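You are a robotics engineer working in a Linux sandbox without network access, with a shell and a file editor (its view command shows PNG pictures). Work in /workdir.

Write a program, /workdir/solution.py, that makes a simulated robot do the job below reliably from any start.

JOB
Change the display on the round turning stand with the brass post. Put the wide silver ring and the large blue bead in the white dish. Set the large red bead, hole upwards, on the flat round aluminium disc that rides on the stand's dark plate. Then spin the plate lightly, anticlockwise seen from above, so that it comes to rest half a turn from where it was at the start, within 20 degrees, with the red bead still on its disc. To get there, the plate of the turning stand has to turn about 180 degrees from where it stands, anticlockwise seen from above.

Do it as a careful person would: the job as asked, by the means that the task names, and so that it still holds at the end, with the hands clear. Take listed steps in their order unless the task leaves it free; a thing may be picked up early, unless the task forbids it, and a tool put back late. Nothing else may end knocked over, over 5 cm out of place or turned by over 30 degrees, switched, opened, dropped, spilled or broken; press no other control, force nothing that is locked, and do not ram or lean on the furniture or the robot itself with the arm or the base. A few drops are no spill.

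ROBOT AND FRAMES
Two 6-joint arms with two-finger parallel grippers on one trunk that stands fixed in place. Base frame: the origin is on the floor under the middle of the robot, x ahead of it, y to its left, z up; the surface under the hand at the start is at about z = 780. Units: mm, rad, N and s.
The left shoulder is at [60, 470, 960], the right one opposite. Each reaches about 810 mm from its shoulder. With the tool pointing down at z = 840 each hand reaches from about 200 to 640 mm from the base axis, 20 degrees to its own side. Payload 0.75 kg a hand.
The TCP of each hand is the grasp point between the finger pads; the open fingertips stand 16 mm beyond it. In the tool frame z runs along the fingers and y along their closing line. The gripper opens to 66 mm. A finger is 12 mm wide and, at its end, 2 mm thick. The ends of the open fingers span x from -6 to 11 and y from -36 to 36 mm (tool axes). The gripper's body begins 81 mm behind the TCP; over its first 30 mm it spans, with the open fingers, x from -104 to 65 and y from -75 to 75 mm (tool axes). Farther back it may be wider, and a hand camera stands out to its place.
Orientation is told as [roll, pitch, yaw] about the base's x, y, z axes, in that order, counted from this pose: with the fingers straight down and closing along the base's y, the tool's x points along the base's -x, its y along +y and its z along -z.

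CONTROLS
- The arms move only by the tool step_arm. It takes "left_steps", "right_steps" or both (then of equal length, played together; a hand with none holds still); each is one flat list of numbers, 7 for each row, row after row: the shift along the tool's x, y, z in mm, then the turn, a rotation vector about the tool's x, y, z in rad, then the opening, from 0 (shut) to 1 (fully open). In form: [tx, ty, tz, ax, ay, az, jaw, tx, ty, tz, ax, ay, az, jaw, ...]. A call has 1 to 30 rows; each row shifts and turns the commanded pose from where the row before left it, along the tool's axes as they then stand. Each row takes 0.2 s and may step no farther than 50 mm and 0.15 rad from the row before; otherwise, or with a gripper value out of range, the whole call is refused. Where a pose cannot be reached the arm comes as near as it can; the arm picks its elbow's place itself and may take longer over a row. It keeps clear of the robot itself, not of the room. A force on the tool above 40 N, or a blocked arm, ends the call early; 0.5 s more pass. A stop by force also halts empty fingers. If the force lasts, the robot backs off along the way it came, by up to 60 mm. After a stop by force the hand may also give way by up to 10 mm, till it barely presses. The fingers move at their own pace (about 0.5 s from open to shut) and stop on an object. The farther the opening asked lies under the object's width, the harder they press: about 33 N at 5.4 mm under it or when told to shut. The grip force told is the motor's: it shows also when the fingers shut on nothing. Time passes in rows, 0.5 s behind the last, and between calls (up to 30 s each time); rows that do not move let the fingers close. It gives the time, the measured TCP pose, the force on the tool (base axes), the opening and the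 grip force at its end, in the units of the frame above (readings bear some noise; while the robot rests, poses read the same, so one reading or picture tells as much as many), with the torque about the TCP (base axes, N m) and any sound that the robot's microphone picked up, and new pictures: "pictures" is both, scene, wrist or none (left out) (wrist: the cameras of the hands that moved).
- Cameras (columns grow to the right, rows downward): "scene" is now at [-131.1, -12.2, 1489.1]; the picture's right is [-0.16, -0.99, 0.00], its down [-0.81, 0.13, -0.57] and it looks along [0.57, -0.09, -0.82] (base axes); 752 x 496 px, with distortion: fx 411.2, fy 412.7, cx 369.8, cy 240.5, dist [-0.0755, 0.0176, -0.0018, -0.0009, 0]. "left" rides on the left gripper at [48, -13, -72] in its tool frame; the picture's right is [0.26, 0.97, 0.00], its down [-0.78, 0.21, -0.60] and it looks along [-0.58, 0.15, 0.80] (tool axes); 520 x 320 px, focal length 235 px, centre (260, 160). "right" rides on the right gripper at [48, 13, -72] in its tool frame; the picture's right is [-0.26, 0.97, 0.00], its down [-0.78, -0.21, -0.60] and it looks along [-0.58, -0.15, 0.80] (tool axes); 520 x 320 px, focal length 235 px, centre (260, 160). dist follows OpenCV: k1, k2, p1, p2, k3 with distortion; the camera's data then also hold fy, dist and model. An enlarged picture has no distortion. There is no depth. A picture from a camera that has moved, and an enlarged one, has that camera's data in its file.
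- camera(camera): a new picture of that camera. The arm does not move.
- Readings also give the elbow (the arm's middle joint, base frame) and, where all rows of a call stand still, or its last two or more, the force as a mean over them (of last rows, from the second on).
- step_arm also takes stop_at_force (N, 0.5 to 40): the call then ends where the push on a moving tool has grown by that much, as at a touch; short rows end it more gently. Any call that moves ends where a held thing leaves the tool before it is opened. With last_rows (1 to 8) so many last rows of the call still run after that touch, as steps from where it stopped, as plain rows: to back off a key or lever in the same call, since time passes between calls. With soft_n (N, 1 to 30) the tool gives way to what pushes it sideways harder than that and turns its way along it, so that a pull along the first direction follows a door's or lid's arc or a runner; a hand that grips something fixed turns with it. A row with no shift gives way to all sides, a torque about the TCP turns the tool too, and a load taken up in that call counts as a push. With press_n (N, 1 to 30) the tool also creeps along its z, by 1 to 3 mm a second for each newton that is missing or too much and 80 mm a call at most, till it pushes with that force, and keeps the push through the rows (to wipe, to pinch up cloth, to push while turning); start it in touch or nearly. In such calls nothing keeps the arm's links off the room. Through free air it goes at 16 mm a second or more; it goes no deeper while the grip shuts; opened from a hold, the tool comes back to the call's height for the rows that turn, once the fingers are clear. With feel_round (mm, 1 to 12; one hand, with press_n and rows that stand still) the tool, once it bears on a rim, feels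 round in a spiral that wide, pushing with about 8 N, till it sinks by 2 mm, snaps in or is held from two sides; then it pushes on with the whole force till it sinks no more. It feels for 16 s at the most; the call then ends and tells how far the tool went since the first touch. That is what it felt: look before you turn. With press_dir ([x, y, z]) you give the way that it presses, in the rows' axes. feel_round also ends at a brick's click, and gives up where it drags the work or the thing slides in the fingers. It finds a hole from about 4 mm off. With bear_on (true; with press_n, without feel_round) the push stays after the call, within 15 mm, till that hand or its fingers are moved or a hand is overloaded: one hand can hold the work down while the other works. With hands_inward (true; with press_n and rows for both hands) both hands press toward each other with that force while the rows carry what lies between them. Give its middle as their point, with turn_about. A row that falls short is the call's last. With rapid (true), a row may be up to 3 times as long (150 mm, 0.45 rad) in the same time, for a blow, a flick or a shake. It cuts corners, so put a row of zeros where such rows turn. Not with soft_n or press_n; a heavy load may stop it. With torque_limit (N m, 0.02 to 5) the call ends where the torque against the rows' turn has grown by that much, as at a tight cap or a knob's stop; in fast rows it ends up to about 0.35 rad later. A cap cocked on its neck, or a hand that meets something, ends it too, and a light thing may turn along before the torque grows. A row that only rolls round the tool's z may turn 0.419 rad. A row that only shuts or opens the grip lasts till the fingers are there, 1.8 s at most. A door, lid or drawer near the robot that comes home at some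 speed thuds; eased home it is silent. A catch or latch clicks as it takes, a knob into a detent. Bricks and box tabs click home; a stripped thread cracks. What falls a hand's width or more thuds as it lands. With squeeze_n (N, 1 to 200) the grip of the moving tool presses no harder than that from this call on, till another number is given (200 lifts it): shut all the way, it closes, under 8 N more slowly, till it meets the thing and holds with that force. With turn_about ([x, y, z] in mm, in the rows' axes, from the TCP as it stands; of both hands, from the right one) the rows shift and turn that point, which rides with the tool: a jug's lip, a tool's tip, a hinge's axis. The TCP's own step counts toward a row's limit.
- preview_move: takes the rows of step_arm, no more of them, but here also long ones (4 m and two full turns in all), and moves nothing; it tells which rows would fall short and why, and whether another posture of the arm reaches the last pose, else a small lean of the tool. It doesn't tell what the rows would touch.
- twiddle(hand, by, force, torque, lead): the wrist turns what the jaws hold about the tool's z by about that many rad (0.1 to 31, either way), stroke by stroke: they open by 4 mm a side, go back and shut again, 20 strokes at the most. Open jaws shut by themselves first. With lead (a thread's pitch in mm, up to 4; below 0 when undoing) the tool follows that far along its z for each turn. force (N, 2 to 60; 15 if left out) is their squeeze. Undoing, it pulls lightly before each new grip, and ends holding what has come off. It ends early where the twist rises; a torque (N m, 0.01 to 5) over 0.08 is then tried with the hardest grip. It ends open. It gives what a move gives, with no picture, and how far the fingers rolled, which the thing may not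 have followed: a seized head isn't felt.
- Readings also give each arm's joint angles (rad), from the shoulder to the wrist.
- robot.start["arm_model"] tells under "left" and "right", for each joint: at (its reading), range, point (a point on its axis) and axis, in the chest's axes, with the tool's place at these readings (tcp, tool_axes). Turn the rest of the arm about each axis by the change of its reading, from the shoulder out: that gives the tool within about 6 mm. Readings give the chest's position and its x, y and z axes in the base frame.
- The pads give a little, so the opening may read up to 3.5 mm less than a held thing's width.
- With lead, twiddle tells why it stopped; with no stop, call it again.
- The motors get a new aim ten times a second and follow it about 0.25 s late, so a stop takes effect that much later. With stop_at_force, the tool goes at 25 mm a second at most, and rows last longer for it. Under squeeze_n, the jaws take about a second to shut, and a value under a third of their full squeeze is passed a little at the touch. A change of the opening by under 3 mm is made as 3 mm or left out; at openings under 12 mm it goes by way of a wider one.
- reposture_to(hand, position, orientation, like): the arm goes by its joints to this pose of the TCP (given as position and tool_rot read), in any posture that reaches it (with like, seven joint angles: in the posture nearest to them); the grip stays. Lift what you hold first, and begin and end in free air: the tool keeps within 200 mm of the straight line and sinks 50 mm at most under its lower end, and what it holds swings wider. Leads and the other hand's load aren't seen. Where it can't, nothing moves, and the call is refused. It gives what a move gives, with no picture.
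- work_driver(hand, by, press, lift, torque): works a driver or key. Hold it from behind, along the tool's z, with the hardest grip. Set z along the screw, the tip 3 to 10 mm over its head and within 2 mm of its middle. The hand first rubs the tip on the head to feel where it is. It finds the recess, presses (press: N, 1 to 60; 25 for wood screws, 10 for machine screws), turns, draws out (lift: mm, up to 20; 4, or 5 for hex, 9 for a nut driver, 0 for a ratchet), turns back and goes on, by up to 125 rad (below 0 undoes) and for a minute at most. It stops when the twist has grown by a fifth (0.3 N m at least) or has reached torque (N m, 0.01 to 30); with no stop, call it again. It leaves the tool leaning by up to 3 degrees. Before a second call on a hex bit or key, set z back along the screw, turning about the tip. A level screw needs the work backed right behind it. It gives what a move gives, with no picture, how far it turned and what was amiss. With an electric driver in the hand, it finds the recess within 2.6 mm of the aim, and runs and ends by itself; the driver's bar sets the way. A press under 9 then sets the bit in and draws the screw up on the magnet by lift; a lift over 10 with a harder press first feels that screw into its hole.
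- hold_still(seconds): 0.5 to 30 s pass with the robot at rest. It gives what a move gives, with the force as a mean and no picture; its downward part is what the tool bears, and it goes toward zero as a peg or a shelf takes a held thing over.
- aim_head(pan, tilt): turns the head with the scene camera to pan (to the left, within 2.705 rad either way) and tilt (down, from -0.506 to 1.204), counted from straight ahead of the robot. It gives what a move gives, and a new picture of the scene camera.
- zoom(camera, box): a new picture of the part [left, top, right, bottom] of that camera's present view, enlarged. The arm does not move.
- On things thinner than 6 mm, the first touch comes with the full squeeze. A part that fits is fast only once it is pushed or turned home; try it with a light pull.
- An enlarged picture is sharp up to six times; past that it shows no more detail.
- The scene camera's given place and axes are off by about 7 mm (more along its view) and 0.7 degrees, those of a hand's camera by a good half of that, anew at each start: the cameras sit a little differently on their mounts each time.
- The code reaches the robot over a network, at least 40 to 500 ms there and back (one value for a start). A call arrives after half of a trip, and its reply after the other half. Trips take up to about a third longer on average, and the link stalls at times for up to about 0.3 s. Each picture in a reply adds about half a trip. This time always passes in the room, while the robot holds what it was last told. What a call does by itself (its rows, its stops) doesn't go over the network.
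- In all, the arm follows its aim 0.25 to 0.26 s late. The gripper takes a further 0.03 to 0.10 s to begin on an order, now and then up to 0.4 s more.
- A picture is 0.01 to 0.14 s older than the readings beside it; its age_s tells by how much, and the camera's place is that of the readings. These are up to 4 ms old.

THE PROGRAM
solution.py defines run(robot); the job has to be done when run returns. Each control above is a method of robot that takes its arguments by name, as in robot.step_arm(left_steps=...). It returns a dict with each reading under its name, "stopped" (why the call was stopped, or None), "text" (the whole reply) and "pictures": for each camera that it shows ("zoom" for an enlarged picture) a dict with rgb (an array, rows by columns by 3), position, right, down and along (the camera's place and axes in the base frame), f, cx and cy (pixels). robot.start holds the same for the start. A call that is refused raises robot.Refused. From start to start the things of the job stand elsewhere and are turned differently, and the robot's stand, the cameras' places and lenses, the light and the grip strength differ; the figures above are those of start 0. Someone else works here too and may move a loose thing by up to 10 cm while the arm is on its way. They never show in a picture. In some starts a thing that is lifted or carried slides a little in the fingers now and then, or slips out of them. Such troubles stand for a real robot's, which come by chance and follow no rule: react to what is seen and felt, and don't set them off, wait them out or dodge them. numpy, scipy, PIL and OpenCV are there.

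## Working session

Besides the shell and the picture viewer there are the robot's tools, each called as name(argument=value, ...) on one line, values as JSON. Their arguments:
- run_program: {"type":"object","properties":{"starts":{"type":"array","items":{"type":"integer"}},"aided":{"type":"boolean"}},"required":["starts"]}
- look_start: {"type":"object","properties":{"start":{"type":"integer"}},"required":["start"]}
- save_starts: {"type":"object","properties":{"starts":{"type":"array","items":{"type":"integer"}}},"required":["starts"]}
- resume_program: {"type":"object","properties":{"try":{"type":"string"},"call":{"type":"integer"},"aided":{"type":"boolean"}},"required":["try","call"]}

Start 0 reads:
clock: 0.0
left_position: [332.3, 121.8, 998.8]
left_tool_rot: [0.009, 0.007, -0.002]
left_contact_force: [-0.5, -0.1, 0.6]
left_moment: [0.0, 0.02, 0.0]
left_opening: 65.9
left_finger_force: 0.0
left_joint angles: [0.908, 0.302, 0.0, 1.37, 0.0, 1.482, 0.904]
left_elbow: [149.9, 355.2, 1229.1]
right_position: [325.2, -140.7, 1040.3]
right_tool_rot: [-0.007, 0.007, 0.002]
right_contact_force: [0.5, 0.2, -0.4]
right_moment: [-0.03, -0.01, 0.01]
right_opening: 65.9
right_finger_force: 0.1
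right_joint angles: [0.892, 0.225, 0.0, 1.344, 0.002, 1.585, 0.89]
right_elbow: [137.9, -373.0, 1238.8]
chest position: [0.1, 0.1, 959.9]
chest axes: [[1.0, -0.0002, 0.0], [0.0002, 1.0, 0.0], [0.0, 0.0, 1.0]]
head pan, tilt: [-0.159, 0.958]
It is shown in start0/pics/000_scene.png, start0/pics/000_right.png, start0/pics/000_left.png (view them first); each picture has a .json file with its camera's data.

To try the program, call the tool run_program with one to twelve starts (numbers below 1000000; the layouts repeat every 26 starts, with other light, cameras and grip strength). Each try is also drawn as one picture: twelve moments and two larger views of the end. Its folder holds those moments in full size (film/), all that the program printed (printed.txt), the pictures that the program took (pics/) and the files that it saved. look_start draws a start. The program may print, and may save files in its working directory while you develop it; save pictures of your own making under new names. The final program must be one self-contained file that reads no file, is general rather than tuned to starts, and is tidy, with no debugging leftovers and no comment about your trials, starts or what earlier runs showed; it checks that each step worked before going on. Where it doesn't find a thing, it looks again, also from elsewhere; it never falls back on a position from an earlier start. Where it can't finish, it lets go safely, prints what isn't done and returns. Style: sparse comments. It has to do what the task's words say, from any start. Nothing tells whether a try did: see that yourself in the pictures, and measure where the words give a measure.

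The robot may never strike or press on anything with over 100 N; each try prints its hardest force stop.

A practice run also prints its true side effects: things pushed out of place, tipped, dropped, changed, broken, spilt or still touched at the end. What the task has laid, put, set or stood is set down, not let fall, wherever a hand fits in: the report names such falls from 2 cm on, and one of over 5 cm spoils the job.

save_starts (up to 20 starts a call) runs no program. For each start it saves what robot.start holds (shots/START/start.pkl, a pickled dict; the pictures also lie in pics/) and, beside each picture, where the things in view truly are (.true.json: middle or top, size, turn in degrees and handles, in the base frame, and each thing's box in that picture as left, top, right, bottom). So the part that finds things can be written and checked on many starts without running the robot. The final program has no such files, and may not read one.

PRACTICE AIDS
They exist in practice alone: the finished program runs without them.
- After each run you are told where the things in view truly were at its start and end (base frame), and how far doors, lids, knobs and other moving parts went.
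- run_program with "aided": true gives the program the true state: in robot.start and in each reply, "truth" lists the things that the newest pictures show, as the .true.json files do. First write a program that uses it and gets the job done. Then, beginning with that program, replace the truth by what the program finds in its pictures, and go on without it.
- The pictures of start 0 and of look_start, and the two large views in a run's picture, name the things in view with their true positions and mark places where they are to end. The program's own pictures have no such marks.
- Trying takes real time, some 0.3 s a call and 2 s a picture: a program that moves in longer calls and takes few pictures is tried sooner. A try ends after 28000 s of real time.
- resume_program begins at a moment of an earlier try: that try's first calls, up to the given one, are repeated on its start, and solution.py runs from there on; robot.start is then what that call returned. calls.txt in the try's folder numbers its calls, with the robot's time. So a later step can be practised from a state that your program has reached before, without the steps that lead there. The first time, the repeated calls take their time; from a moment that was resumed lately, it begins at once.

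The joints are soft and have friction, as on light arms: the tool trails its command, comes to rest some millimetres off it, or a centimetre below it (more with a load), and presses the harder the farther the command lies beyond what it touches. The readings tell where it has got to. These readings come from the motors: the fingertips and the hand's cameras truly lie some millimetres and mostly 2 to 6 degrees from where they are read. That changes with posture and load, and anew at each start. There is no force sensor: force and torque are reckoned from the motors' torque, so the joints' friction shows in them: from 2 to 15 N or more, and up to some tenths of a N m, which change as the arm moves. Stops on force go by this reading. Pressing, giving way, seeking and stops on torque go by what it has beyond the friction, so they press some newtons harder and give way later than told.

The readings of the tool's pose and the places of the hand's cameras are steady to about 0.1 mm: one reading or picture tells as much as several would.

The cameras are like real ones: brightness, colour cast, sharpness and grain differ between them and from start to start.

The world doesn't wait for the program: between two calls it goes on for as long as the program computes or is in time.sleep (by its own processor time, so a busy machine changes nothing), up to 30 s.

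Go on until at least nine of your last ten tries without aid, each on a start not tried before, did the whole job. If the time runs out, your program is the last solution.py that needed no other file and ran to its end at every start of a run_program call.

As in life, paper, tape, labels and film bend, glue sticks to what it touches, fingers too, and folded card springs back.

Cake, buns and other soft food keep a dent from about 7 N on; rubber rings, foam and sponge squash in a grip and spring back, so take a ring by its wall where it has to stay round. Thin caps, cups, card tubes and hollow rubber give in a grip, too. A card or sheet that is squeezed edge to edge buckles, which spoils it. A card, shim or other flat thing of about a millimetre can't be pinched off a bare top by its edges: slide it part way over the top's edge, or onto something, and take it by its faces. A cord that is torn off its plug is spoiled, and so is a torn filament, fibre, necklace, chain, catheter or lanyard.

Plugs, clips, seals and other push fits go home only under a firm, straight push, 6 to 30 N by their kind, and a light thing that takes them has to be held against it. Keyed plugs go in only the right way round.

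```bash
cd /workdir; ls -laR . | head -50; cat start0/pics/*.json; nproc; python3 -c "import cv2, numpy, scipy; print(cv2.__version__, numpy.__version__, scipy.__version__)"
```

```text
.:
total 16
drwxr-xr-x  4 agent agent 4096 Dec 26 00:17 .
drwxr-xr-x 22 root  root  4096 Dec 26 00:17 ..
drwxr-xr-x  2 agent agent 4096 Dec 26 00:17 pics
drwxr-xr-x  3 agent agent 4096 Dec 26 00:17 start0

./pics:
total 8
drwxr-xr-x 2 agent agent 4096 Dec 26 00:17 .
drwxr-xr-x 4 agent agent 4096 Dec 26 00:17 ..

./start0:
total 12
drwxr-xr-x 3 agent agent 4096 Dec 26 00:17 .
drwxr-xr-x 4 agent agent 4096 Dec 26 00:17 ..
drwxr-xr-x 2 agent agent 4096 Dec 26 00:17 pics

./start0/pics:
total 1116
drwxr-xr-x 2 agent agent   4096 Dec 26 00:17 .
drwxr-xr-x 3 agent agent   4096 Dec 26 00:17 ..
-rw-r--r-- 1 agent agent    195 Jan  1  1970 000_left.json
-rw-r--r-- 1 agent agent 259841 Jan  1  1970 000_left.png
-rw-r--r-- 1 agent agent    199 Jan  1  1970 000_right.json
-rw-r--r-- 1 agent agent 271842 Jan  1  1970 000_right.png
-rw-r--r-- 1 agent agent    276 Jan  1  1970 000_scene.json
-rw-r--r-- 1 agent agent 584773 Jan  1  1970 000_scene.png
{"position": [284.1, 108.7, 1070.5], "right": [-0.2548, 0.9669, 0.0102], "down": [0.7794, 0.199, 0.5941], "along": [0.5724, 0.1594, -0.8043], "f": 234.9, "cx": 260.0, "cy": 160.0, "age_s": 0.081}{"position": [277.3, -128.0, 1112.3], "right": [0.2539, 0.9672, -0.0084], "down": [0.7798, -0.1996, 0.5933], "along": [0.5722, -0.1572, -0.8049], "f": 234.9, "cx": 260.0, "cy": 160.0, "age_s": 0.086}{"position": [-131.1, -12.2, 1489.1], "right": [-0.1588, -0.9873, 0.0], "down": [-0.8081, 0.13, -0.5745], "along": [0.5672, -0.0912, -0.8185], "f": 411.2, "cx": 369.8, "cy": 240.5, "fy": 412.7, "dist": [-0.0755, 0.0176, -0.0018, -0.0009, 0], "model": "radial", "age_s": 0.097}2
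4.12.0 2.3.5 1.16.1
```

View /workdir/start0/pics/000_scene.png

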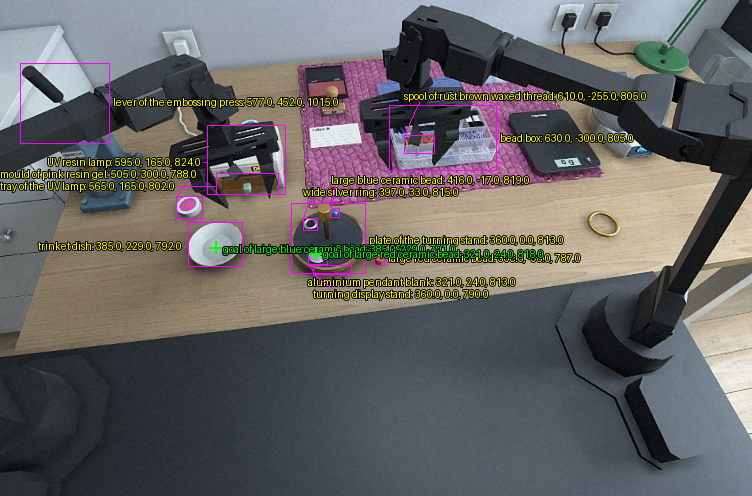

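View /workdir/start0/pics/000_right.png

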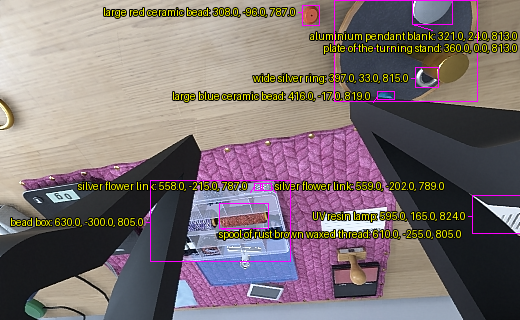

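View /workdir/start0/pics/000_left.png

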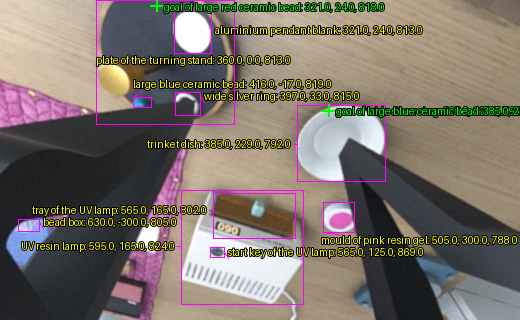

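save_starts(starts=[0,1,2,3,4,5,6,7,8,9,10,11,12,13,14,15,16,17,18,19])

```text
shots/0: start.pkl, pics/000_scene.true.json, pics/000_right.true.json, pics/000_left.true.json
shots/1: start.pkl, pics/000_scene.true.json, pics/000_right.true.json, pics/000_left.true.json
shots/2: start.pkl, pics/000_scene.true.json, pics/000_right.true.json, pics/000_left.true.json
shots/3: start.pkl, pics/000_scene.true.json, pics/000_right.true.json, pics/000_left.true.json
shots/4: start.pkl, pics/000_scene.true.json, pics/000_right.true.json, pics/000_left.true.json
shots/5: start.pkl, pics/000_scene.true.json, pics/000_right.true.json, pics/000_left.true.json
shots/6: start.pkl, pics/000_scene.true.json, pics/000_right.true.json, pics/000_left.true.json
shots/7: start.pkl, pics/000_scene.true.json, pics/000_right.true.json, pics/000_left.true.json
shots/8: start.pkl, pics/000_scene.true.json, pics/000_right.true.json, pics/000_left.true.json
shots/9: start.pkl, pics/000_scene.true.json, pics/000_right.true.json, pics/000_left.true.json
shots/10: start.pkl, pics/000_scene.true.json, pics/000_right.true.json, pics/000_left.true.json
shots/11: start.pkl, pics/000_scene.true.json, pics/000_right.true.json, pics/000_left.true.json
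shots/12: start.pkl, pics/000_scene.true.json, pics/000_right.true.json, pics/000_left.true.json
shots/13: start.pkl, pics/000_scene.true.json, pics/000_right.true.json, pics/000_left.true.json
shots/14: start.pkl, pics/000_scene.true.json, pics/000_right.true.json, pics/000_left.true.json
shots/15: start.pkl, pics/000_scene.true.json, pics/000_right.true.json, pics/000_left.true.json
shots/16: start.pkl, pics/000_scene.true.json, pics/000_right.true.json, pics/000_left.true.json
shots/17: start.pkl, pics/000_scene.true.json, pics/000_right.true.json, pics/000_left.true.json
shots/18: start.pkl, pics/000_scene.true.json, pics/000_right.true.json, pics/000_left.true.json
shots/19: start.pkl, pics/000_scene.true.json, pics/000_right.true.json, pics/000_left.true.json
```

save_starts(starts=[20,21,22,23,24,25])

```text
shots/20: start.pkl, pics/000_scene.true.json, pics/000_right.true.json, pics/000_left.true.json
shots/21: start.pkl, pics/000_scene.true.json, pics/000_right.true.json, pics/000_left.true.json
shots/22: start.pkl, pics/000_scene.true.json, pics/000_right.true.json, pics/000_left.true.json
shots/23: start.pkl, pics/000_scene.true.json, pics/000_right.true.json, pics/000_left.true.json
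shots/24: start.pkl, pics/000_scene.true.json, pics/000_right.true.json, pics/000_left.true.json
shots/25: start.pkl, pics/000_scene.true.json, pics/000_right.true.json, pics/000_left.true.json
```

```bash
cd /workdir; ls -R shots/0; cat shots/0/pics/000_scene.true.json; echo; python3 -c "
import pickle
d=pickle.load(open('shots/0/start.pkl','rb'))
for k,v in d.items():
    if k=='pictures':
        for c,p in v.items():
            print(c,{a:(b if a!='rgb' else b.shape) for a,b in p.items()})
    else: print(repr(k),':',v)
"
```

```text
shots/0:
pics
start.pkl

shots/0/pics:
000_left.json
000_left.png
000_left.true.json
000_right.json
000_right.png
000_right.true.json
000_scene.json
000_scene.png
000_scene.true.json
{"time_s": 0.0, "things": [{"name": "wide silver ring", "centre": [397.0, 33.0, 815.0], "size": [29.0, 28.0, 6.0], "yaw": 145.0, "tilt": 0, "foot_top_z": [812.0, 818.0], "box": [303, 218, 317, 230]}, {"name": "trinket dish", "centre": [385.0, 229.0, 792.0], "size": [110.0, 110.0, 24.0], "yaw": -16.0, "tilt": 0, "foot_top_z": [780.0, 804.0], "box": [188, 222, 242, 266]}, {"name": "large blue ceramic bead", "centre": [416.0, -17.0, 819.0], "size": [18.0, 18.0, 14.0], "yaw": -19.0, "tilt": 0, "foot_top_z": [812.0, 826.0], "box": [331, 208, 339, 217]}, {"name": "large red ceramic bead", "centre": [308.0, -96.0, 787.0], "size": [18.0, 18.0, 14.0], "yaw": 121.0, "tilt": 0, "foot_top_z": [780.0, 794.0], "box": [374, 256, 384, 265]}, {"name": "aluminium pendant blank", "centre": [321.0, 24.0, 813.0], "size": [38.0, 38.0, 3.0], "yaw": 33.0, "tilt": 0, "foot_top_z": [812.0, 815.0], "box": [308, 247, 327, 264]}, {"name": "plate of the turning stand", "centre": [360.0, 0.0, 813.0], "handles": [[360.0, 0.0, 893.0]], "moves": "turns", "axis": [0.0, 0.0, 1.0], "pivot":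 [360.0, 0.0, 780.0], "now": -0.0, "shut_open": [0.0, 360.0], "box": [291, 203, 365, 273]}, {"name": "turning display stand", "centre": [360.0, 0.0, 790.0], "size": [130.0, 130.0, 20.0], "yaw": -90.0, "tilt": 0, "foot_top_z": [780.0, 800.0], "box": [313, 265, 351, 274]}, {"name": "start key of the UV lamp", "centre": [565.0, 125.0, 869.0], "handles": [[565.0, 125.0, 870.0]], "moves": "slides", "axis": [0.0, 0.0, -1.0], "now": -0.0, "shut_open": [0.0, 2.0]}, {"name": "tray of the UV lamp", "centre": [565.0, 165.0, 802.0], "handles": [[516.0, 165.0, 813.0]], "moves": "slides", "axis": [-1.0, 0.0, 0.0], "now": 0.0, "shut_open": [0.0, 92.0], "box": [216, 173, 278, 194]}, {"name": "UV resin lamp", "centre": [595.0, 165.0, 824.0], "size": [156.0, 120.0, 89.0], "yaw": -90.0, "tilt": 0, "foot_top_z": [780.0, 869.0], "box": [207, 125, 285, 194]}, {"name": "mould of pink resin gel", "centre": [505.0, 300.0, 788.0], "size": [52.0, 52.0, 16.0], "yaw": -90.0, "tilt": 0, "foot_top_z": [780.0, 796.0], "box": [176, 196, 202, 218]}, {"name": "silver flower link", "centre": [559.0, -202.0, 789.0], "size": [20.0, 14.0, 1.0], "yaw": -114.0, "tilt": 9, "foot_top_z": [787.0, 791.0]}, {"name": "silver flower link", "centre": [558.0, -215.0, 787.0], "size": [20.0, 14.0, 1.0], "yaw": -48.0, "tilt": 0, "foot_top_z": [786.0, 787.0]}, {"name": "spool of rust brown waxed thread", "centre": [610.0, -255.0, 805.0], "size": [92.0, 38.0, 38.0], "yaw": -90.0, "tilt": 0, "foot_top_z": [786.0, 824.0], "box": [404, 135, 434, 153]}, {"name": "bead box", "centre": [630.0, -300.0, 805.0], "size": [240.0, 170.0, 42.0], "yaw": -90.0, "tilt": 0, "foot_top_z": [784.0, 826.0], "box": [389, 105, 496, 170]}, {"name": "lever of the embossing press", "centre": [577.0, 452.0, 1015.0], "handles": [[551.0, 452.0, 1086.0]],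 "moves": "turns", "axis": [0.0, -1.0, 0.0], "pivot": [608.0, 452.0, 930.0], "now": -0.0, "shut_open": [0.0, 76.0], "box": [20, 63, 109, 143]}]}
'stopped' : None
'text' : clock: 0.0
left_position: [332.3, 121.8, 998.8]
left_tool_rot: [0.009, 0.007, -0.002]
left_contact_force: [-0.5, -0.1, 0.6]
left_moment: [0.0, 0.02, 0.0]
left_opening: 65.9
left_finger_force: 0.0
left_joint angles: [0.908, 0.302, 0.0, 1.37, 0.0, 1.482, 0.904]
left_elbow: [149.9, 355.2, 1229.1]
right_position: [325.2, -140.7, 1040.3]
right_tool_rot: [-0.007, 0.007, 0.002]
right_contact_force: [0.5, 0.2, -0.4]
right_moment: [-0.03, -0.01, 0.01]
right_opening: 65.9
right_finger_force: 0.1
right_joint angles: [0.892, 0.225, 0.0, 1.344, 0.002, 1.585, 0.89]
right_elbow: [137.9, -373.0, 1238.8]
chest position: [0.1, 0.1, 959.9]
chest axes: [[1.0, -0.0002, 0.0], [0.0002, 1.0, 0.0], [0.0, 0.0, 1.0]]
head pan, tilt: [-0.159, 0.958]
'clock' : 0.0
'left_position' : [332.3, 121.8, 998.8]
'left_tool_rot' : [0.009, 0.007, -0.002]
'left_contact_force' : [-0.5, -0.1, 0.6]
'left_moment' : [0.0, 0.02, 0.0]
'left_opening' : 65.9
'left_finger_force' : 0.0
'left_joint angles' : [0.908, 0.302, 0.0, 1.37, 0.0, 1.482, 0.904]
'left_elbow' : [149.9, 355.2, 1229.1]
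'right_position' : [325.2, -140.7, 1040.3]
'right_tool_rot' : [-0.007, 0.007, 0.002]
'right_contact_force' : [0.5, 0.2, -0.4]
'right_moment' : [-0.03, -0.01, 0.01]
'right_opening' : 65.9
'right_finger_force' : 0.1
'right_joint angles' : [0.892, 0.225, 0.0, 1.344, 0.002, 1.585, 0.89]
'right_elbow' : [137.9, -373.0, 1238.8]
'chest position' : [0.1, 0.1, 959.9]
'chest axes' : [[1.0, -0.0002, 0.0], [0.0002, 1.0, 0.0], [0.0, 0.0, 1.0]]
'head pan, tilt' : [-0.159, 0.958]
scene {'position': array([-131.1,  -12.2, 1489.1]), 'right': array([-0.1588, -0.9873,  0.    ]), 'down': array([-0.8081,  0.13  , -0.5745]), 'along': array([ 0.5672, -0.0912, -0.8185]), 'f': 411.2, 'cx': 369.8, 'cy': 240.5, 'fy': 412.7, 'dist': array([-0.0755,  0.0176, -0.0018, -0.0009,  0.    ]), 'model': 'radial', 'age_s': 0.097, 'rgb': (496, 752, 3)}
right {'position': array([ 277.3, -128. , 1112.3]), 'right': array([ 0.2539,  0.9672, -0.0084]), 'down': array([ 0.7798, -0.1996,  0.5933]), 'along': array([ 0.5722, -0.1572, -0.8049]), 'f': 234.9, 'cx': 260.0, 'cy': 160.0, 'age_s': 0.086, 'rgb': (320, 520, 3)}
left {'position': array([ 284.1,  108.7, 1070.5]), 'right': array([-0.2548,  0.9669,  0.0102]), 'down': array([0.7794, 0.199 , 0.5941]), 'along': array([ 0.5724,  0.1594, -0.8043]), 'f': 234.9, 'cx': 260.0, 'cy': 160.0, 'age_s': 0.081, 'rgb': (320, 520, 3)}
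'arm_model' : {'left': {'at': [0.90687, 0.30124, 0.0, 1.37043, 0.00035, 1.48178, 0.90478], 'range': [[-3.05433, 3.05433], [-1.81514, 1.22173], [0.0, 0.0], [0.03491, 3.10669], [-3.05433, 3.05433], [-1.8326, 2.19911], [-3.05433, 3.05433]], 'point': [[60.0, 470.0, -48.1], [60.0, 470.0, 0.0], [60.0, 470.0, 0.0], [149.9, 355.1, 268.8], [272.5, 198.4, 248.7], [333.8, 120.0, 238.6], [333.0, 121.0, 133.9]], 'axis': [[0.0, 0.0, -1.0], [0.7876, 0.6162, 0.0], [0.0, 0.0, 0.0], [0.7876, 0.6162, 0.0], [-0.613, 0.7836, 0.1007], [0.7876, 0.6162, -0.0003], [0.0076, -0.0092, 0.9999]], 'slides': [False, False, False, False, False, False, False], 'tcp': [332.4, 121.8, 38.9], 'tool_axes': [[-1.0, 0.0014, 0.0068], [0.0014, 1.0, 0.0091], [-0.0068, 0.0092, -0.9999]]}, 'right': {'at': [0.89221, 0.2248, 0.0, 1.34338, 0.0014, 1.58389, 0.88942], 'range': [[-3.05433, 3.05433], [-1.81514, 1.22173], [0.0, 0.0], [0.03491, 3.10669], [-3.05433, 3.05433], [-1.8326, 2.19911], [-3.05433, 3.05433]], 'point': [[60.0, -470.0, -48.0], [60.0, -470.0, 0.0], [60.0, -470.0, 0.0], [138.4, -372.8, 279.2], [263.9, -217.1, 279.7], [326.7, -139.2, 280.0], [325.9, -140.0, 175.3]], 'axis': [[0.0, 0.0, 1.0], [-0.7785, 0.6277, 0.0], [0.0, 0.0, 0.0], [-0.7785, 0.6277, 0.0], [0.6277, 0.7785, 0.0027], [-0.7785, 0.6277, 0.0014], [-0.0076, -0.0072, -0.9999]], 'slides': [False, False, False, False, False, False, False], 'tcp': [325.3, -140.7, 80.3], 'tool_axes': [[-1.0, -0.002, 0.0068], [-0.002, 1.0, -0.0072], [-0.0068, -0.0072, -1.0]]}}
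```

View /workdir/shots/0/pics/000_scene.png

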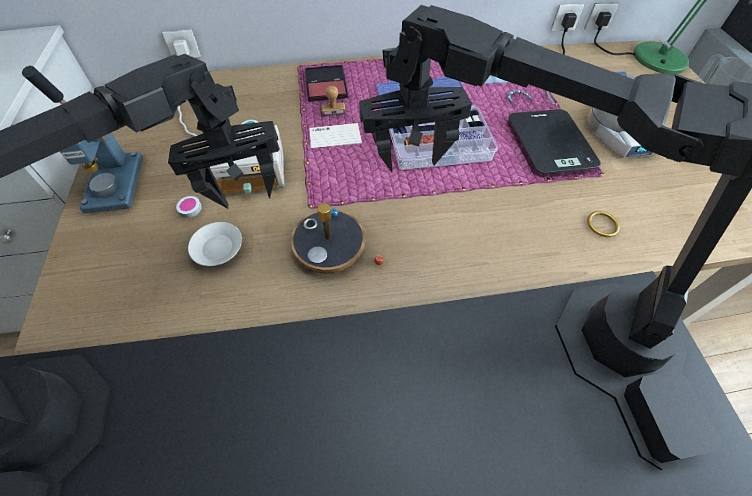

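```bash
cd /workdir; cat > tab.py <<'E'
import json,pickle,glob,numpy as np
names=set()
for s in range(26):
    T={}
    for c in ['scene','left','right']:
        for t in json.load(open(f'shots/{s}/pics/000_{c}.true.json'))['things']:
            T.setdefault(t['name'],t); names.add(t['name'])
    d=pickle.load(open(f'shots/{s}/start.pkl','rb'))
    st=T.get('turning display stand'); c=np.array(st['centre'])
    out=f"{s:2d} stand {st['centre']} {st['size']} y{st['yaw']} h{T['plate of the turning stand']['handles']} now {T['plate of the turning stand']['now']}\n   "
    for n,k in [('wide silver ring','ring'),('large blue ceramic bead','blue'),('aluminium pendant blank','disc'),('large red ceramic bead','red'),('trinket dish','dish')]:
        t=T.get(n)
        if t is None: out+=f' {k} NONE';continue
        p=np.array(t['centre'])-c
        out+=f" {k} {t['centre']} r{np.hypot(*p[:2]):.0f} a{np.degrees(np.arctan2(p[1],p[0])):.0f} t{t['tilt']} {t['size']};"
    print(out); print('    ',d['left_position'],d['right_position'],d['head pan, tilt'],d['chest position'],d['pictures']['scene']['position'],d['pictures']['scene']['f'])
print(names)
E
python3 tab.py
python3 - <<'E'
from PIL import Image
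for k in range(0,26,6):
    im=Image.new('RGB',(752*2,496*3))
    for i,s in enumerate(range(k,min(k+6,26))):
        im.paste(Image.open(f'/workdir/shots/{s}/pics/000_scene.png'),((i%2)*752,(i//2)*496))
    im.save(f'/workdir/pics/m{k}.png')
E
```

```text
 0 stand [360.0, 0.0, 790.0] [130.0, 130.0, 20.0] y-90.0 h[[360.0, 0.0, 893.0]] now -0.0
    ring [397.0, 33.0, 815.0] r50 a42 t0 [29.0, 28.0, 6.0]; blue [416.0, -17.0, 819.0] r59 a-17 t0 [18.0, 18.0, 14.0]; disc [321.0, 24.0, 813.0] r46 a148 t0 [38.0, 38.0, 3.0]; red [308.0, -96.0, 787.0] r109 a-118 t0 [18.0, 18.0, 14.0]; dish [385.0, 229.0, 792.0] r230 a84 t0 [110.0, 110.0, 24.0];
     [332.3, 121.8, 998.8] [325.2, -140.7, 1040.3] [-0.159, 0.958] [0.1, 0.1, 959.9] [-131.1  -12.2 1489.1] 411.2
 1 stand [410.0, 0.0, 790.0] [130.0, 130.0, 20.0] y-90.0 h[[410.0, 0.0, 893.0]] now 0.0
    ring [424.0, 27.0, 815.0] r30 a63 t0 [29.0, 28.0, 6.0]; blue [447.0, -13.0, 819.0] r39 a-19 t0 [18.0, 18.0, 14.0]; disc [367.0, 19.0, 813.0] r47 a156 t0 [38.0, 38.0, 3.0]; red [395.0, -157.0, 787.0] r158 a-95 t0 [18.0, 18.0, 14.0]; dish [325.0, 216.0, 792.0] r232 a111 t0 [110.0, 110.0, 24.0];
     [329.7, 128.3, 1029.6] [364.9, -204.7, 1045.9] [0.265, 1.061] [-0.0, -0.2, 960.0] [-139.7   18.3 1481.5] 411.7
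 2 stand [360.0, 0.0, 790.0] [130.0, 130.0, 20.0] y-90.0 h[[360.0, 0.0, 893.0]] now 0.0
    ring [366.0, 56.0, 815.0] r56 a84 t0 [29.0, 28.0, 6.0]; blue [419.0, 3.0, 819.0] r59 a3 t0 [18.0, 18.0, 14.0]; disc [316.0, -21.0, 813.0] r49 a-154 t0 [38.0, 38.0, 3.0]; red [341.0, -156.0, 787.0] r157 a-97 t0 [18.0, 18.0, 14.0]; dish [269.0, 201.0, 792.0] r221 a114 t0 [110.0, 110.0, 24.0];
     [325.8, 139.8, 1047.4] [325.4, -139.6, 999.2] [0.237, 1.096] [-0.1, 0.1, 960.1] [-141.8   15.8 1479.1] 321.6
 3 stand [360.0, -50.0, 790.0] [130.0, 130.0, 20.0] y-90.0 h[[360.0, -50.0, 893.0]] now -0.0
    ring [388.0, -38.0, 815.0] r30 a23 t0 [29.0, 28.0, 6.0]; blue [391.0, -83.0, 819.0] r45 a-47 t0 [18.0, 18.0, 14.0]; disc [318.0, -50.0, 813.0] r42 a180 t0 [38.0, 38.0, 3.0]; red [309.0, -235.0, 787.0] r192 a-105 t0 [18.0, 18.0, 14.0]; dish [265.0, 103.0, 792.0] r180 a122 t0 [110.0, 110.0, 24.0];
     [286.6, 45.2, 1067.1] [340.0, -296.6, 1122.4] [-0.223, 1.025] [-0.2, 0.0, 959.8] [-136.4  -16.1 1484.2] 407.6
 4 stand [360.0, 0.0, 790.0] [130.0, 130.0, 20.0] y-90.0 h[[360.0, 0.0, 893.0]] now -0.0
    ring [380.0, 48.0, 815.0] r52 a67 t0 [29.0, 28.0, 6.0]; blue [381.0, -58.0, 819.0] r62 a-70 t0 [18.0, 18.0, 14.0]; disc [317.0, -21.0, 813.0] r48 a-154 t0 [38.0, 38.0, 3.0]; red [299.0, -211.0, 787.0] r220 a-106 t0 [18.0, 18.0, 14.0]; dish [277.0, 213.0, 792.0] r229 a111 t0 [110.0, 110.0, 24.0];
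     [327.3, 135.7, 1058.5] [305.4, -179.8, 1124.9] [0.243, 0.834] [0.0, -0.0, 959.9] [-117.7   22.  1490.7] 407.3
 5 stand [360.0, -100.0, 790.0] [130.0, 130.0, 20.0] y-90.0 h[[360.0, -100.0, 893.0]] now -0.0
    ring [393.0, -56.0, 815.0] r55 a53 t0 [29.0, 28.0, 6.0]; blue [382.0, -153.0, 819.0] r57 a-67 t0 [18.0, 18.0, 14.0]; disc [310.0, -96.0, 813.0] r50 a175 t0 [38.0, 38.0, 3.0]; red [269.0, -172.0, 787.0] r116 a-142 t0 [18.0, 18.0, 14.0]; dish [324.0, 72.0, 792.0] r176 a102 t0 [110.0, 110.0, 24.0];
     [353.1, 33.0, 1027.4] [348.7, -289.4, 1037.7] [-0.415, 1.03] [-0.0, -0.1, 959.9] [-141.1  -29.1 1483.7] 395.5
 6 stand [360.0, 0.0, 790.0] [130.0, 130.0, 20.0] y-90.0 h[[360.0, 0.0, 893.0]] now -0.0
    ring [395.0, 40.0, 815.0] r53 a49 t0 [29.0, 28.0, 6.0]; blue [360.0, -58.0, 819.0] r58 a-90 t0 [18.0, 18.0, 14.0]; disc [319.0, 29.0, 813.0] r50 a145 t0 [38.0, 38.0, 3.0]; red [232.0, -143.0, 787.0] r192 a-132 t0 [18.0, 18.0, 14.0]; dish [355.0, 207.0, 792.0] r207 a91 t0 [110.0, 110.0, 24.0];
     [334.5, 116.3, 998.1] [271.9, -100.5, 1076.6] [0.162, 0.902] [0.1, -0.1, 959.9] [-127.6   13.  1493.5] 367.8
 7 stand [360.0, -50.0, 790.0] [130.0, 130.0, 20.0] y-90.0 h[[360.0, -50.0, 893.0]] now -0.0
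    ring [409.0, -50.0, 815.0] r49 a0 t0 [29.0, 28.0, 6.0]; blue [360.0, -100.0, 819.0] r50 a-90 t0 [18.0, 18.0, 14.0]; disc [318.0, -50.0, 813.0] r42 a180 t0 [38.0, 38.0, 3.0]; red [262.0, -262.0, 787.0] r234 a-115 t0 [18.0, 18.0, 14.0]; dish [277.0, 130.0, 792.0] r198 a115 t0 [110.0, 110.0, 24.0];
     [346.3, 72.5, 997.3] [373.5, -259.7, 1084.3] [-0.25, 1.105] [0.1, 0.1, 960.0] [-142.6  -16.4 1478.6] 400.5
 8 stand [360.0, -50.0, 790.0] [130.0, 130.0, 20.0] y-90.0 h[[360.0, -50.0, 893.0]] now -0.0
    ring [388.0, -17.0, 815.0] r43 a50 t0 [29.0, 28.0, 6.0]; blue [385.0, -101.0, 819.0] r57 a-64 t0 [18.0, 18.0, 14.0]; disc [314.0, -37.0, 813.0] r48 a164 t0 [38.0, 38.0, 3.0]; red [365.0, -275.0, 787.0] r225 a-89 t0 [18.0, 18.0, 14.0]; dish [365.0, 125.0, 792.0] r175 a88 t0 [110.0, 110.0, 24.0];
     [349.4, 55.0, 997.2] [348.9, -230.4, 1075.8] [-0.321, 0.922] [0.1, -0.1, 960.0] [-131.8  -25.1 1491.9] 431.4Traceback (most recent call last):
  File "/workdir/tab.py", line 9, in <module>
    st=T.get('turning display stand'); c=np.array(st['centre'])
                                                  ~~^^^^^^^^^^
TypeError: 'NoneType' object is not subscriptable
```

View /workdir/pics/m0.png

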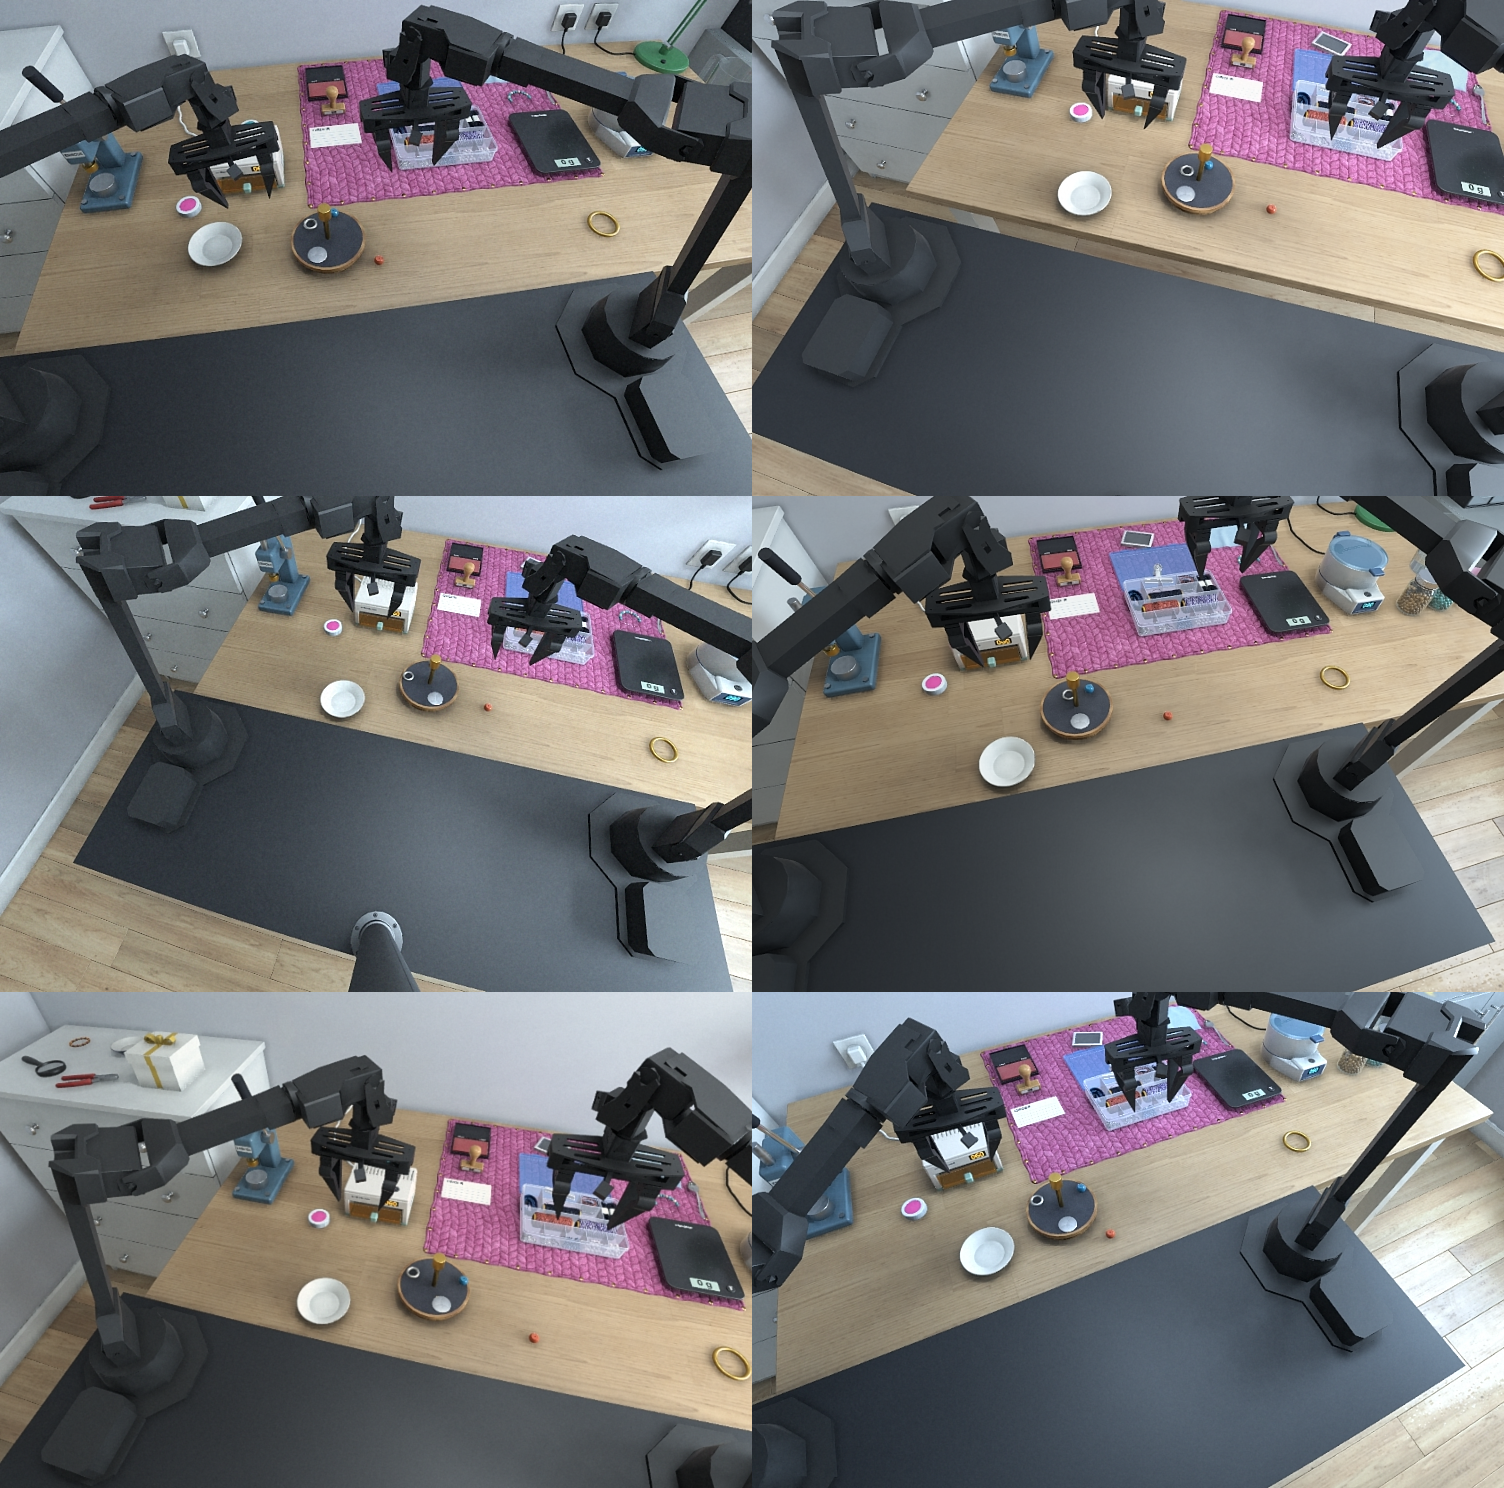

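View /workdir/pics/m6.png

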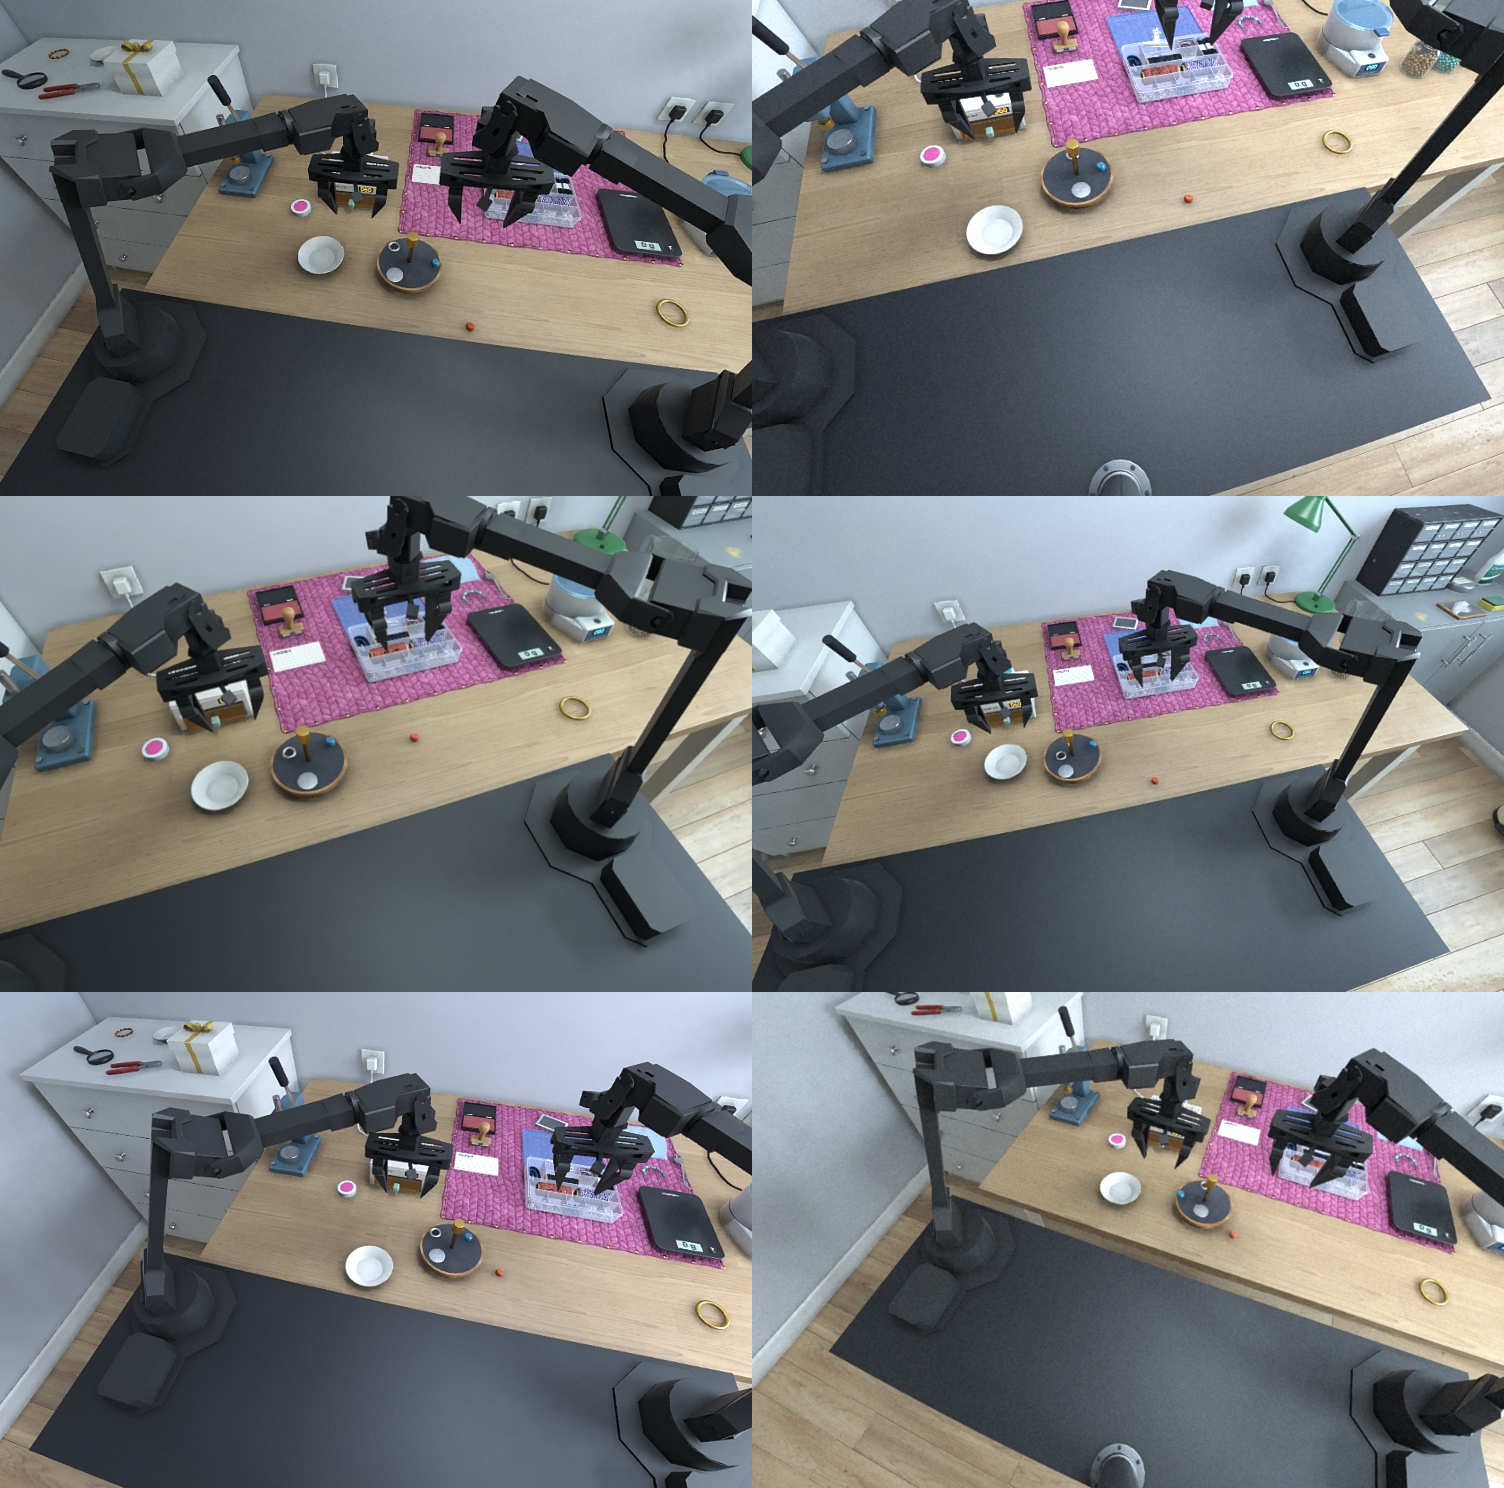

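```bash
cd /workdir; cat > tab.py <<'E'
import json,pickle,glob,numpy as np
names=set()
for s in range(26):
    T={}
    for c in ['scene','left','right']:
        for t in json.load(open(f'shots/{s}/pics/000_{c}.true.json'))['things']:
            T.setdefault(t['name'],t); names.add(t['name'])
    d=pickle.load(open(f'shots/{s}/start.pkl','rb'))
    st=T.get('plate of the turning stand'); c=np.array(st['centre'])
    out=f"{s:2d} {st['centre'][:2]} "
    for n,k in [('wide silver ring','ring'),('large blue ceramic bead','blue'),('aluminium pendant blank','disc'),('large red ceramic bead','red'),('trinket dish','dish')]:
        t=T.get(n)
        if t is None: out+=f' {k} NONE';continue
        p=np.array(t['centre'])-c
        out+=f" {k} r{np.hypot(*p[:2]):.0f} a{np.degrees(np.arctan2(p[1],p[0])):.0f}" + (f" t{t['tilt']}" if t['tilt'] else '') + (f" {t['centre'][:2]}" if k in('red','dish') else '')+';'
    print(out, 'f',d['pictures']['scene']['f'],d['pictures']['left']['f'],d['pictures']['right']['f'], 'dist' in d['pictures']['left'])
print(names)
E
python3 tab.py
```

```text
 0 [360.0, 0.0]  ring r50 a42; blue r59 a-17; disc r46 a148; red r109 a-118 [308.0, -96.0]; dish r230 a84 [385.0, 229.0]; f 411.2 234.9 234.9 False
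 1 [410.0, 0.0]  ring r30 a63; blue r39 a-19; disc r47 a156; red r158 a-95 [395.0, -157.0]; dish r232 a111 [325.0, 216.0]; f 411.7 234.9 234.9 False
 2 [360.0, 0.0]  ring r56 a84; blue r59 a3; disc r49 a-154; red r157 a-97 [341.0, -156.0]; dish r221 a114 [269.0, 201.0]; f 321.6 234.9 234.9 False
 3 [360.0, -50.0]  ring r30 a23; blue r45 a-47; disc r42 a180; red r192 a-105 [309.0, -235.0]; dish r180 a122 [265.0, 103.0]; f 407.6 234.9 234.9 False
 4 [360.0, 0.0]  ring r52 a67; blue r62 a-70; disc r48 a-154; red r220 a-106 [299.0, -211.0]; dish r229 a111 [277.0, 213.0]; f 407.3 234.9 234.9 False
 5 [360.0, -100.0]  ring r55 a53; blue r57 a-67; disc r50 a175; red r116 a-142 [269.0, -172.0]; dish r176 a102 [324.0, 72.0]; f 395.5 234.9 234.9 False
 6 [360.0, 0.0]  ring r53 a49; blue r58 a-90; disc r50 a145; red r192 a-132 [232.0, -143.0]; dish r207 a91 [355.0, 207.0]; f 367.8 234.9 234.9 False
 7 [360.0, -50.0]  ring r49 a0; blue r50 a-90; disc r42 a180; red r234 a-115 [262.0, -262.0]; dish r198 a115 [277.0, 130.0]; f 400.5 234.9 234.9 False
 8 [360.0, -50.0]  ring r43 a50; blue r57 a-64; disc r48 a164; red r225 a-89 [365.0, -275.0]; dish r175 a88 [365.0, 125.0]; f 431.4 234.9 234.9 False
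 9 [360.0, 0.0]  ring r29 a84; blue r59 a-73; disc r51 a153; red r219 a-119 [254.0, -192.0]; dish r174 a81 [386.0, 172.0]; f 322.7 234.9 234.9 False
10 [360.0, -50.0]  ring r54 a55; blue r47 a-47; disc r45 a136; red r122 a-103 [332.0, -169.0]; dish r199 a116 [273.0, 129.0]; f 346.1 234.9 234.9 False
11 [410.0, 0.0]  ring r51 a11; blue r64 a97; disc r34 a178; red r110 a-120 [355.0, -95.0]; dish r223 a98 [378.0, 221.0]; f 322.0 234.9 234.9 False
12 [360.0, -50.0]  ring r47 a96; blue r57 a-54; disc r39 a-159; red r151 a-148 [232.0, -130.0]; dish r176 a63 [441.0, 106.0]; f 375.3 234.9 234.9 False
13 [360.0, 0.0]  ring r28 a108; blue r41 a-15; disc r41 a-154; red r165 a-101 [329.0, -162.0]; dish r221 a93 [350.0, 221.0]; f 410.0 234.9 234.9 False
14 [410.0, 0.0]  ring r38 a92; blue NONE disc r54 a174; red r143 a-97 [392.0, -142.0]; dish r171 a74 [458.0, 164.0]; f 409.0 234.9 234.9 False
15 [360.0, 0.0]  ring r55 a8; blue r26 a-69; disc r38 a-157; red r197 a-112 [285.0, -182.0]; dish r147 a104 [324.0, 143.0]; f 420.7 234.9 234.9 False
16 [360.0, -100.0]  ring r41 a100; blue r63 a-61; disc r51 a-164; red r172 a-99 [333.0, -270.0]; dish r225 a116 [262.0, 103.0]; f 320.8 234.9 234.9 False
17 [360.0, -50.0]  ring r61 a76; blue r60 a-62; disc r52 a176; red r168 a-120 [277.0, -196.0]; dish r157 a81 [384.0, 105.0]; f 324.3 234.9 234.9 False
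18 [360.0, 0.0]  ring r58 a15; blue r56 a-61; disc r33 a-160; red r129 a-103 [332.0, -126.0]; dish r209 a100 [324.0, 206.0]; f 430.4 234.9 234.9 False
19 [360.0, 0.0]  ring r58 a122; blue r40 a-23; disc r32 a-148; red r171 a-120 [275.0, -148.0]; dish r188 a103 [317.0, 183.0]; f 417.0 234.9 234.9 False
20 [360.0, -100.0]  ring r46 a20; blue r34 a109; disc r51 a-169; red r123 a-130 [281.0, -194.0]; dish r169 a116 [287.0, 52.0]; f 383.3 234.9 234.9 False
21 [360.0, -50.0]  ring r51 a117; blue r24 a-88; disc r40 a-164; red r212 a-100 [325.0, -259.0]; dish r214 a85 [380.0, 163.0]; f 329.9 234.9 234.9 False
22 [360.0, -50.0]  ring r49 a5; blue r39 a-91; disc r52 a145; red r150 a-98 [339.0, -199.0]; dish r183 a61 [448.0, 110.0]; f 323.6 234.9 234.9 False
23 [410.0, -50.0]  ring r55 a74; blue r23 a-103; disc r54 a-167; red r240 a-111 [323.0, -274.0]; dish r201 a105 [357.0, 144.0]; f 410.8 234.9 234.9 False
24 [360.0, -50.0]  ring r37 a61; blue r42 a-133; disc r38 a162; red r167 a-127 [259.0, -183.0]; dish r177 a86 [371.0, 127.0]; f 317.4 234.9 234.9 False
25 [410.0, -50.0]  ring r56 a90; blue r29 a-31; disc r48 a158; red r211 a-135 [261.0, -199.0]; dish r176 a78 [446.0, 122.0]; f 346.8 234.9 234.9 False
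{'silver flower link', 'spool of rust brown waxed thread', 'lever of the embossing press', 'bead box', 'mould of pink resin gel', 'large blue ceramic bead', 'order card', 'aluminium pendant blank', 'spool of black waxed thread', 'tray of the UV lamp', 'trinket dish', 'start key of the UV lamp', 'ram of the press', 'UV resin lamp', 'turning display stand', 'plate of the turning stand', 'silver moon charm', 'spool of purple and white waxed thread', 'blue tape measure', 'large red ceramic bead', 'wide silver ring'}
```

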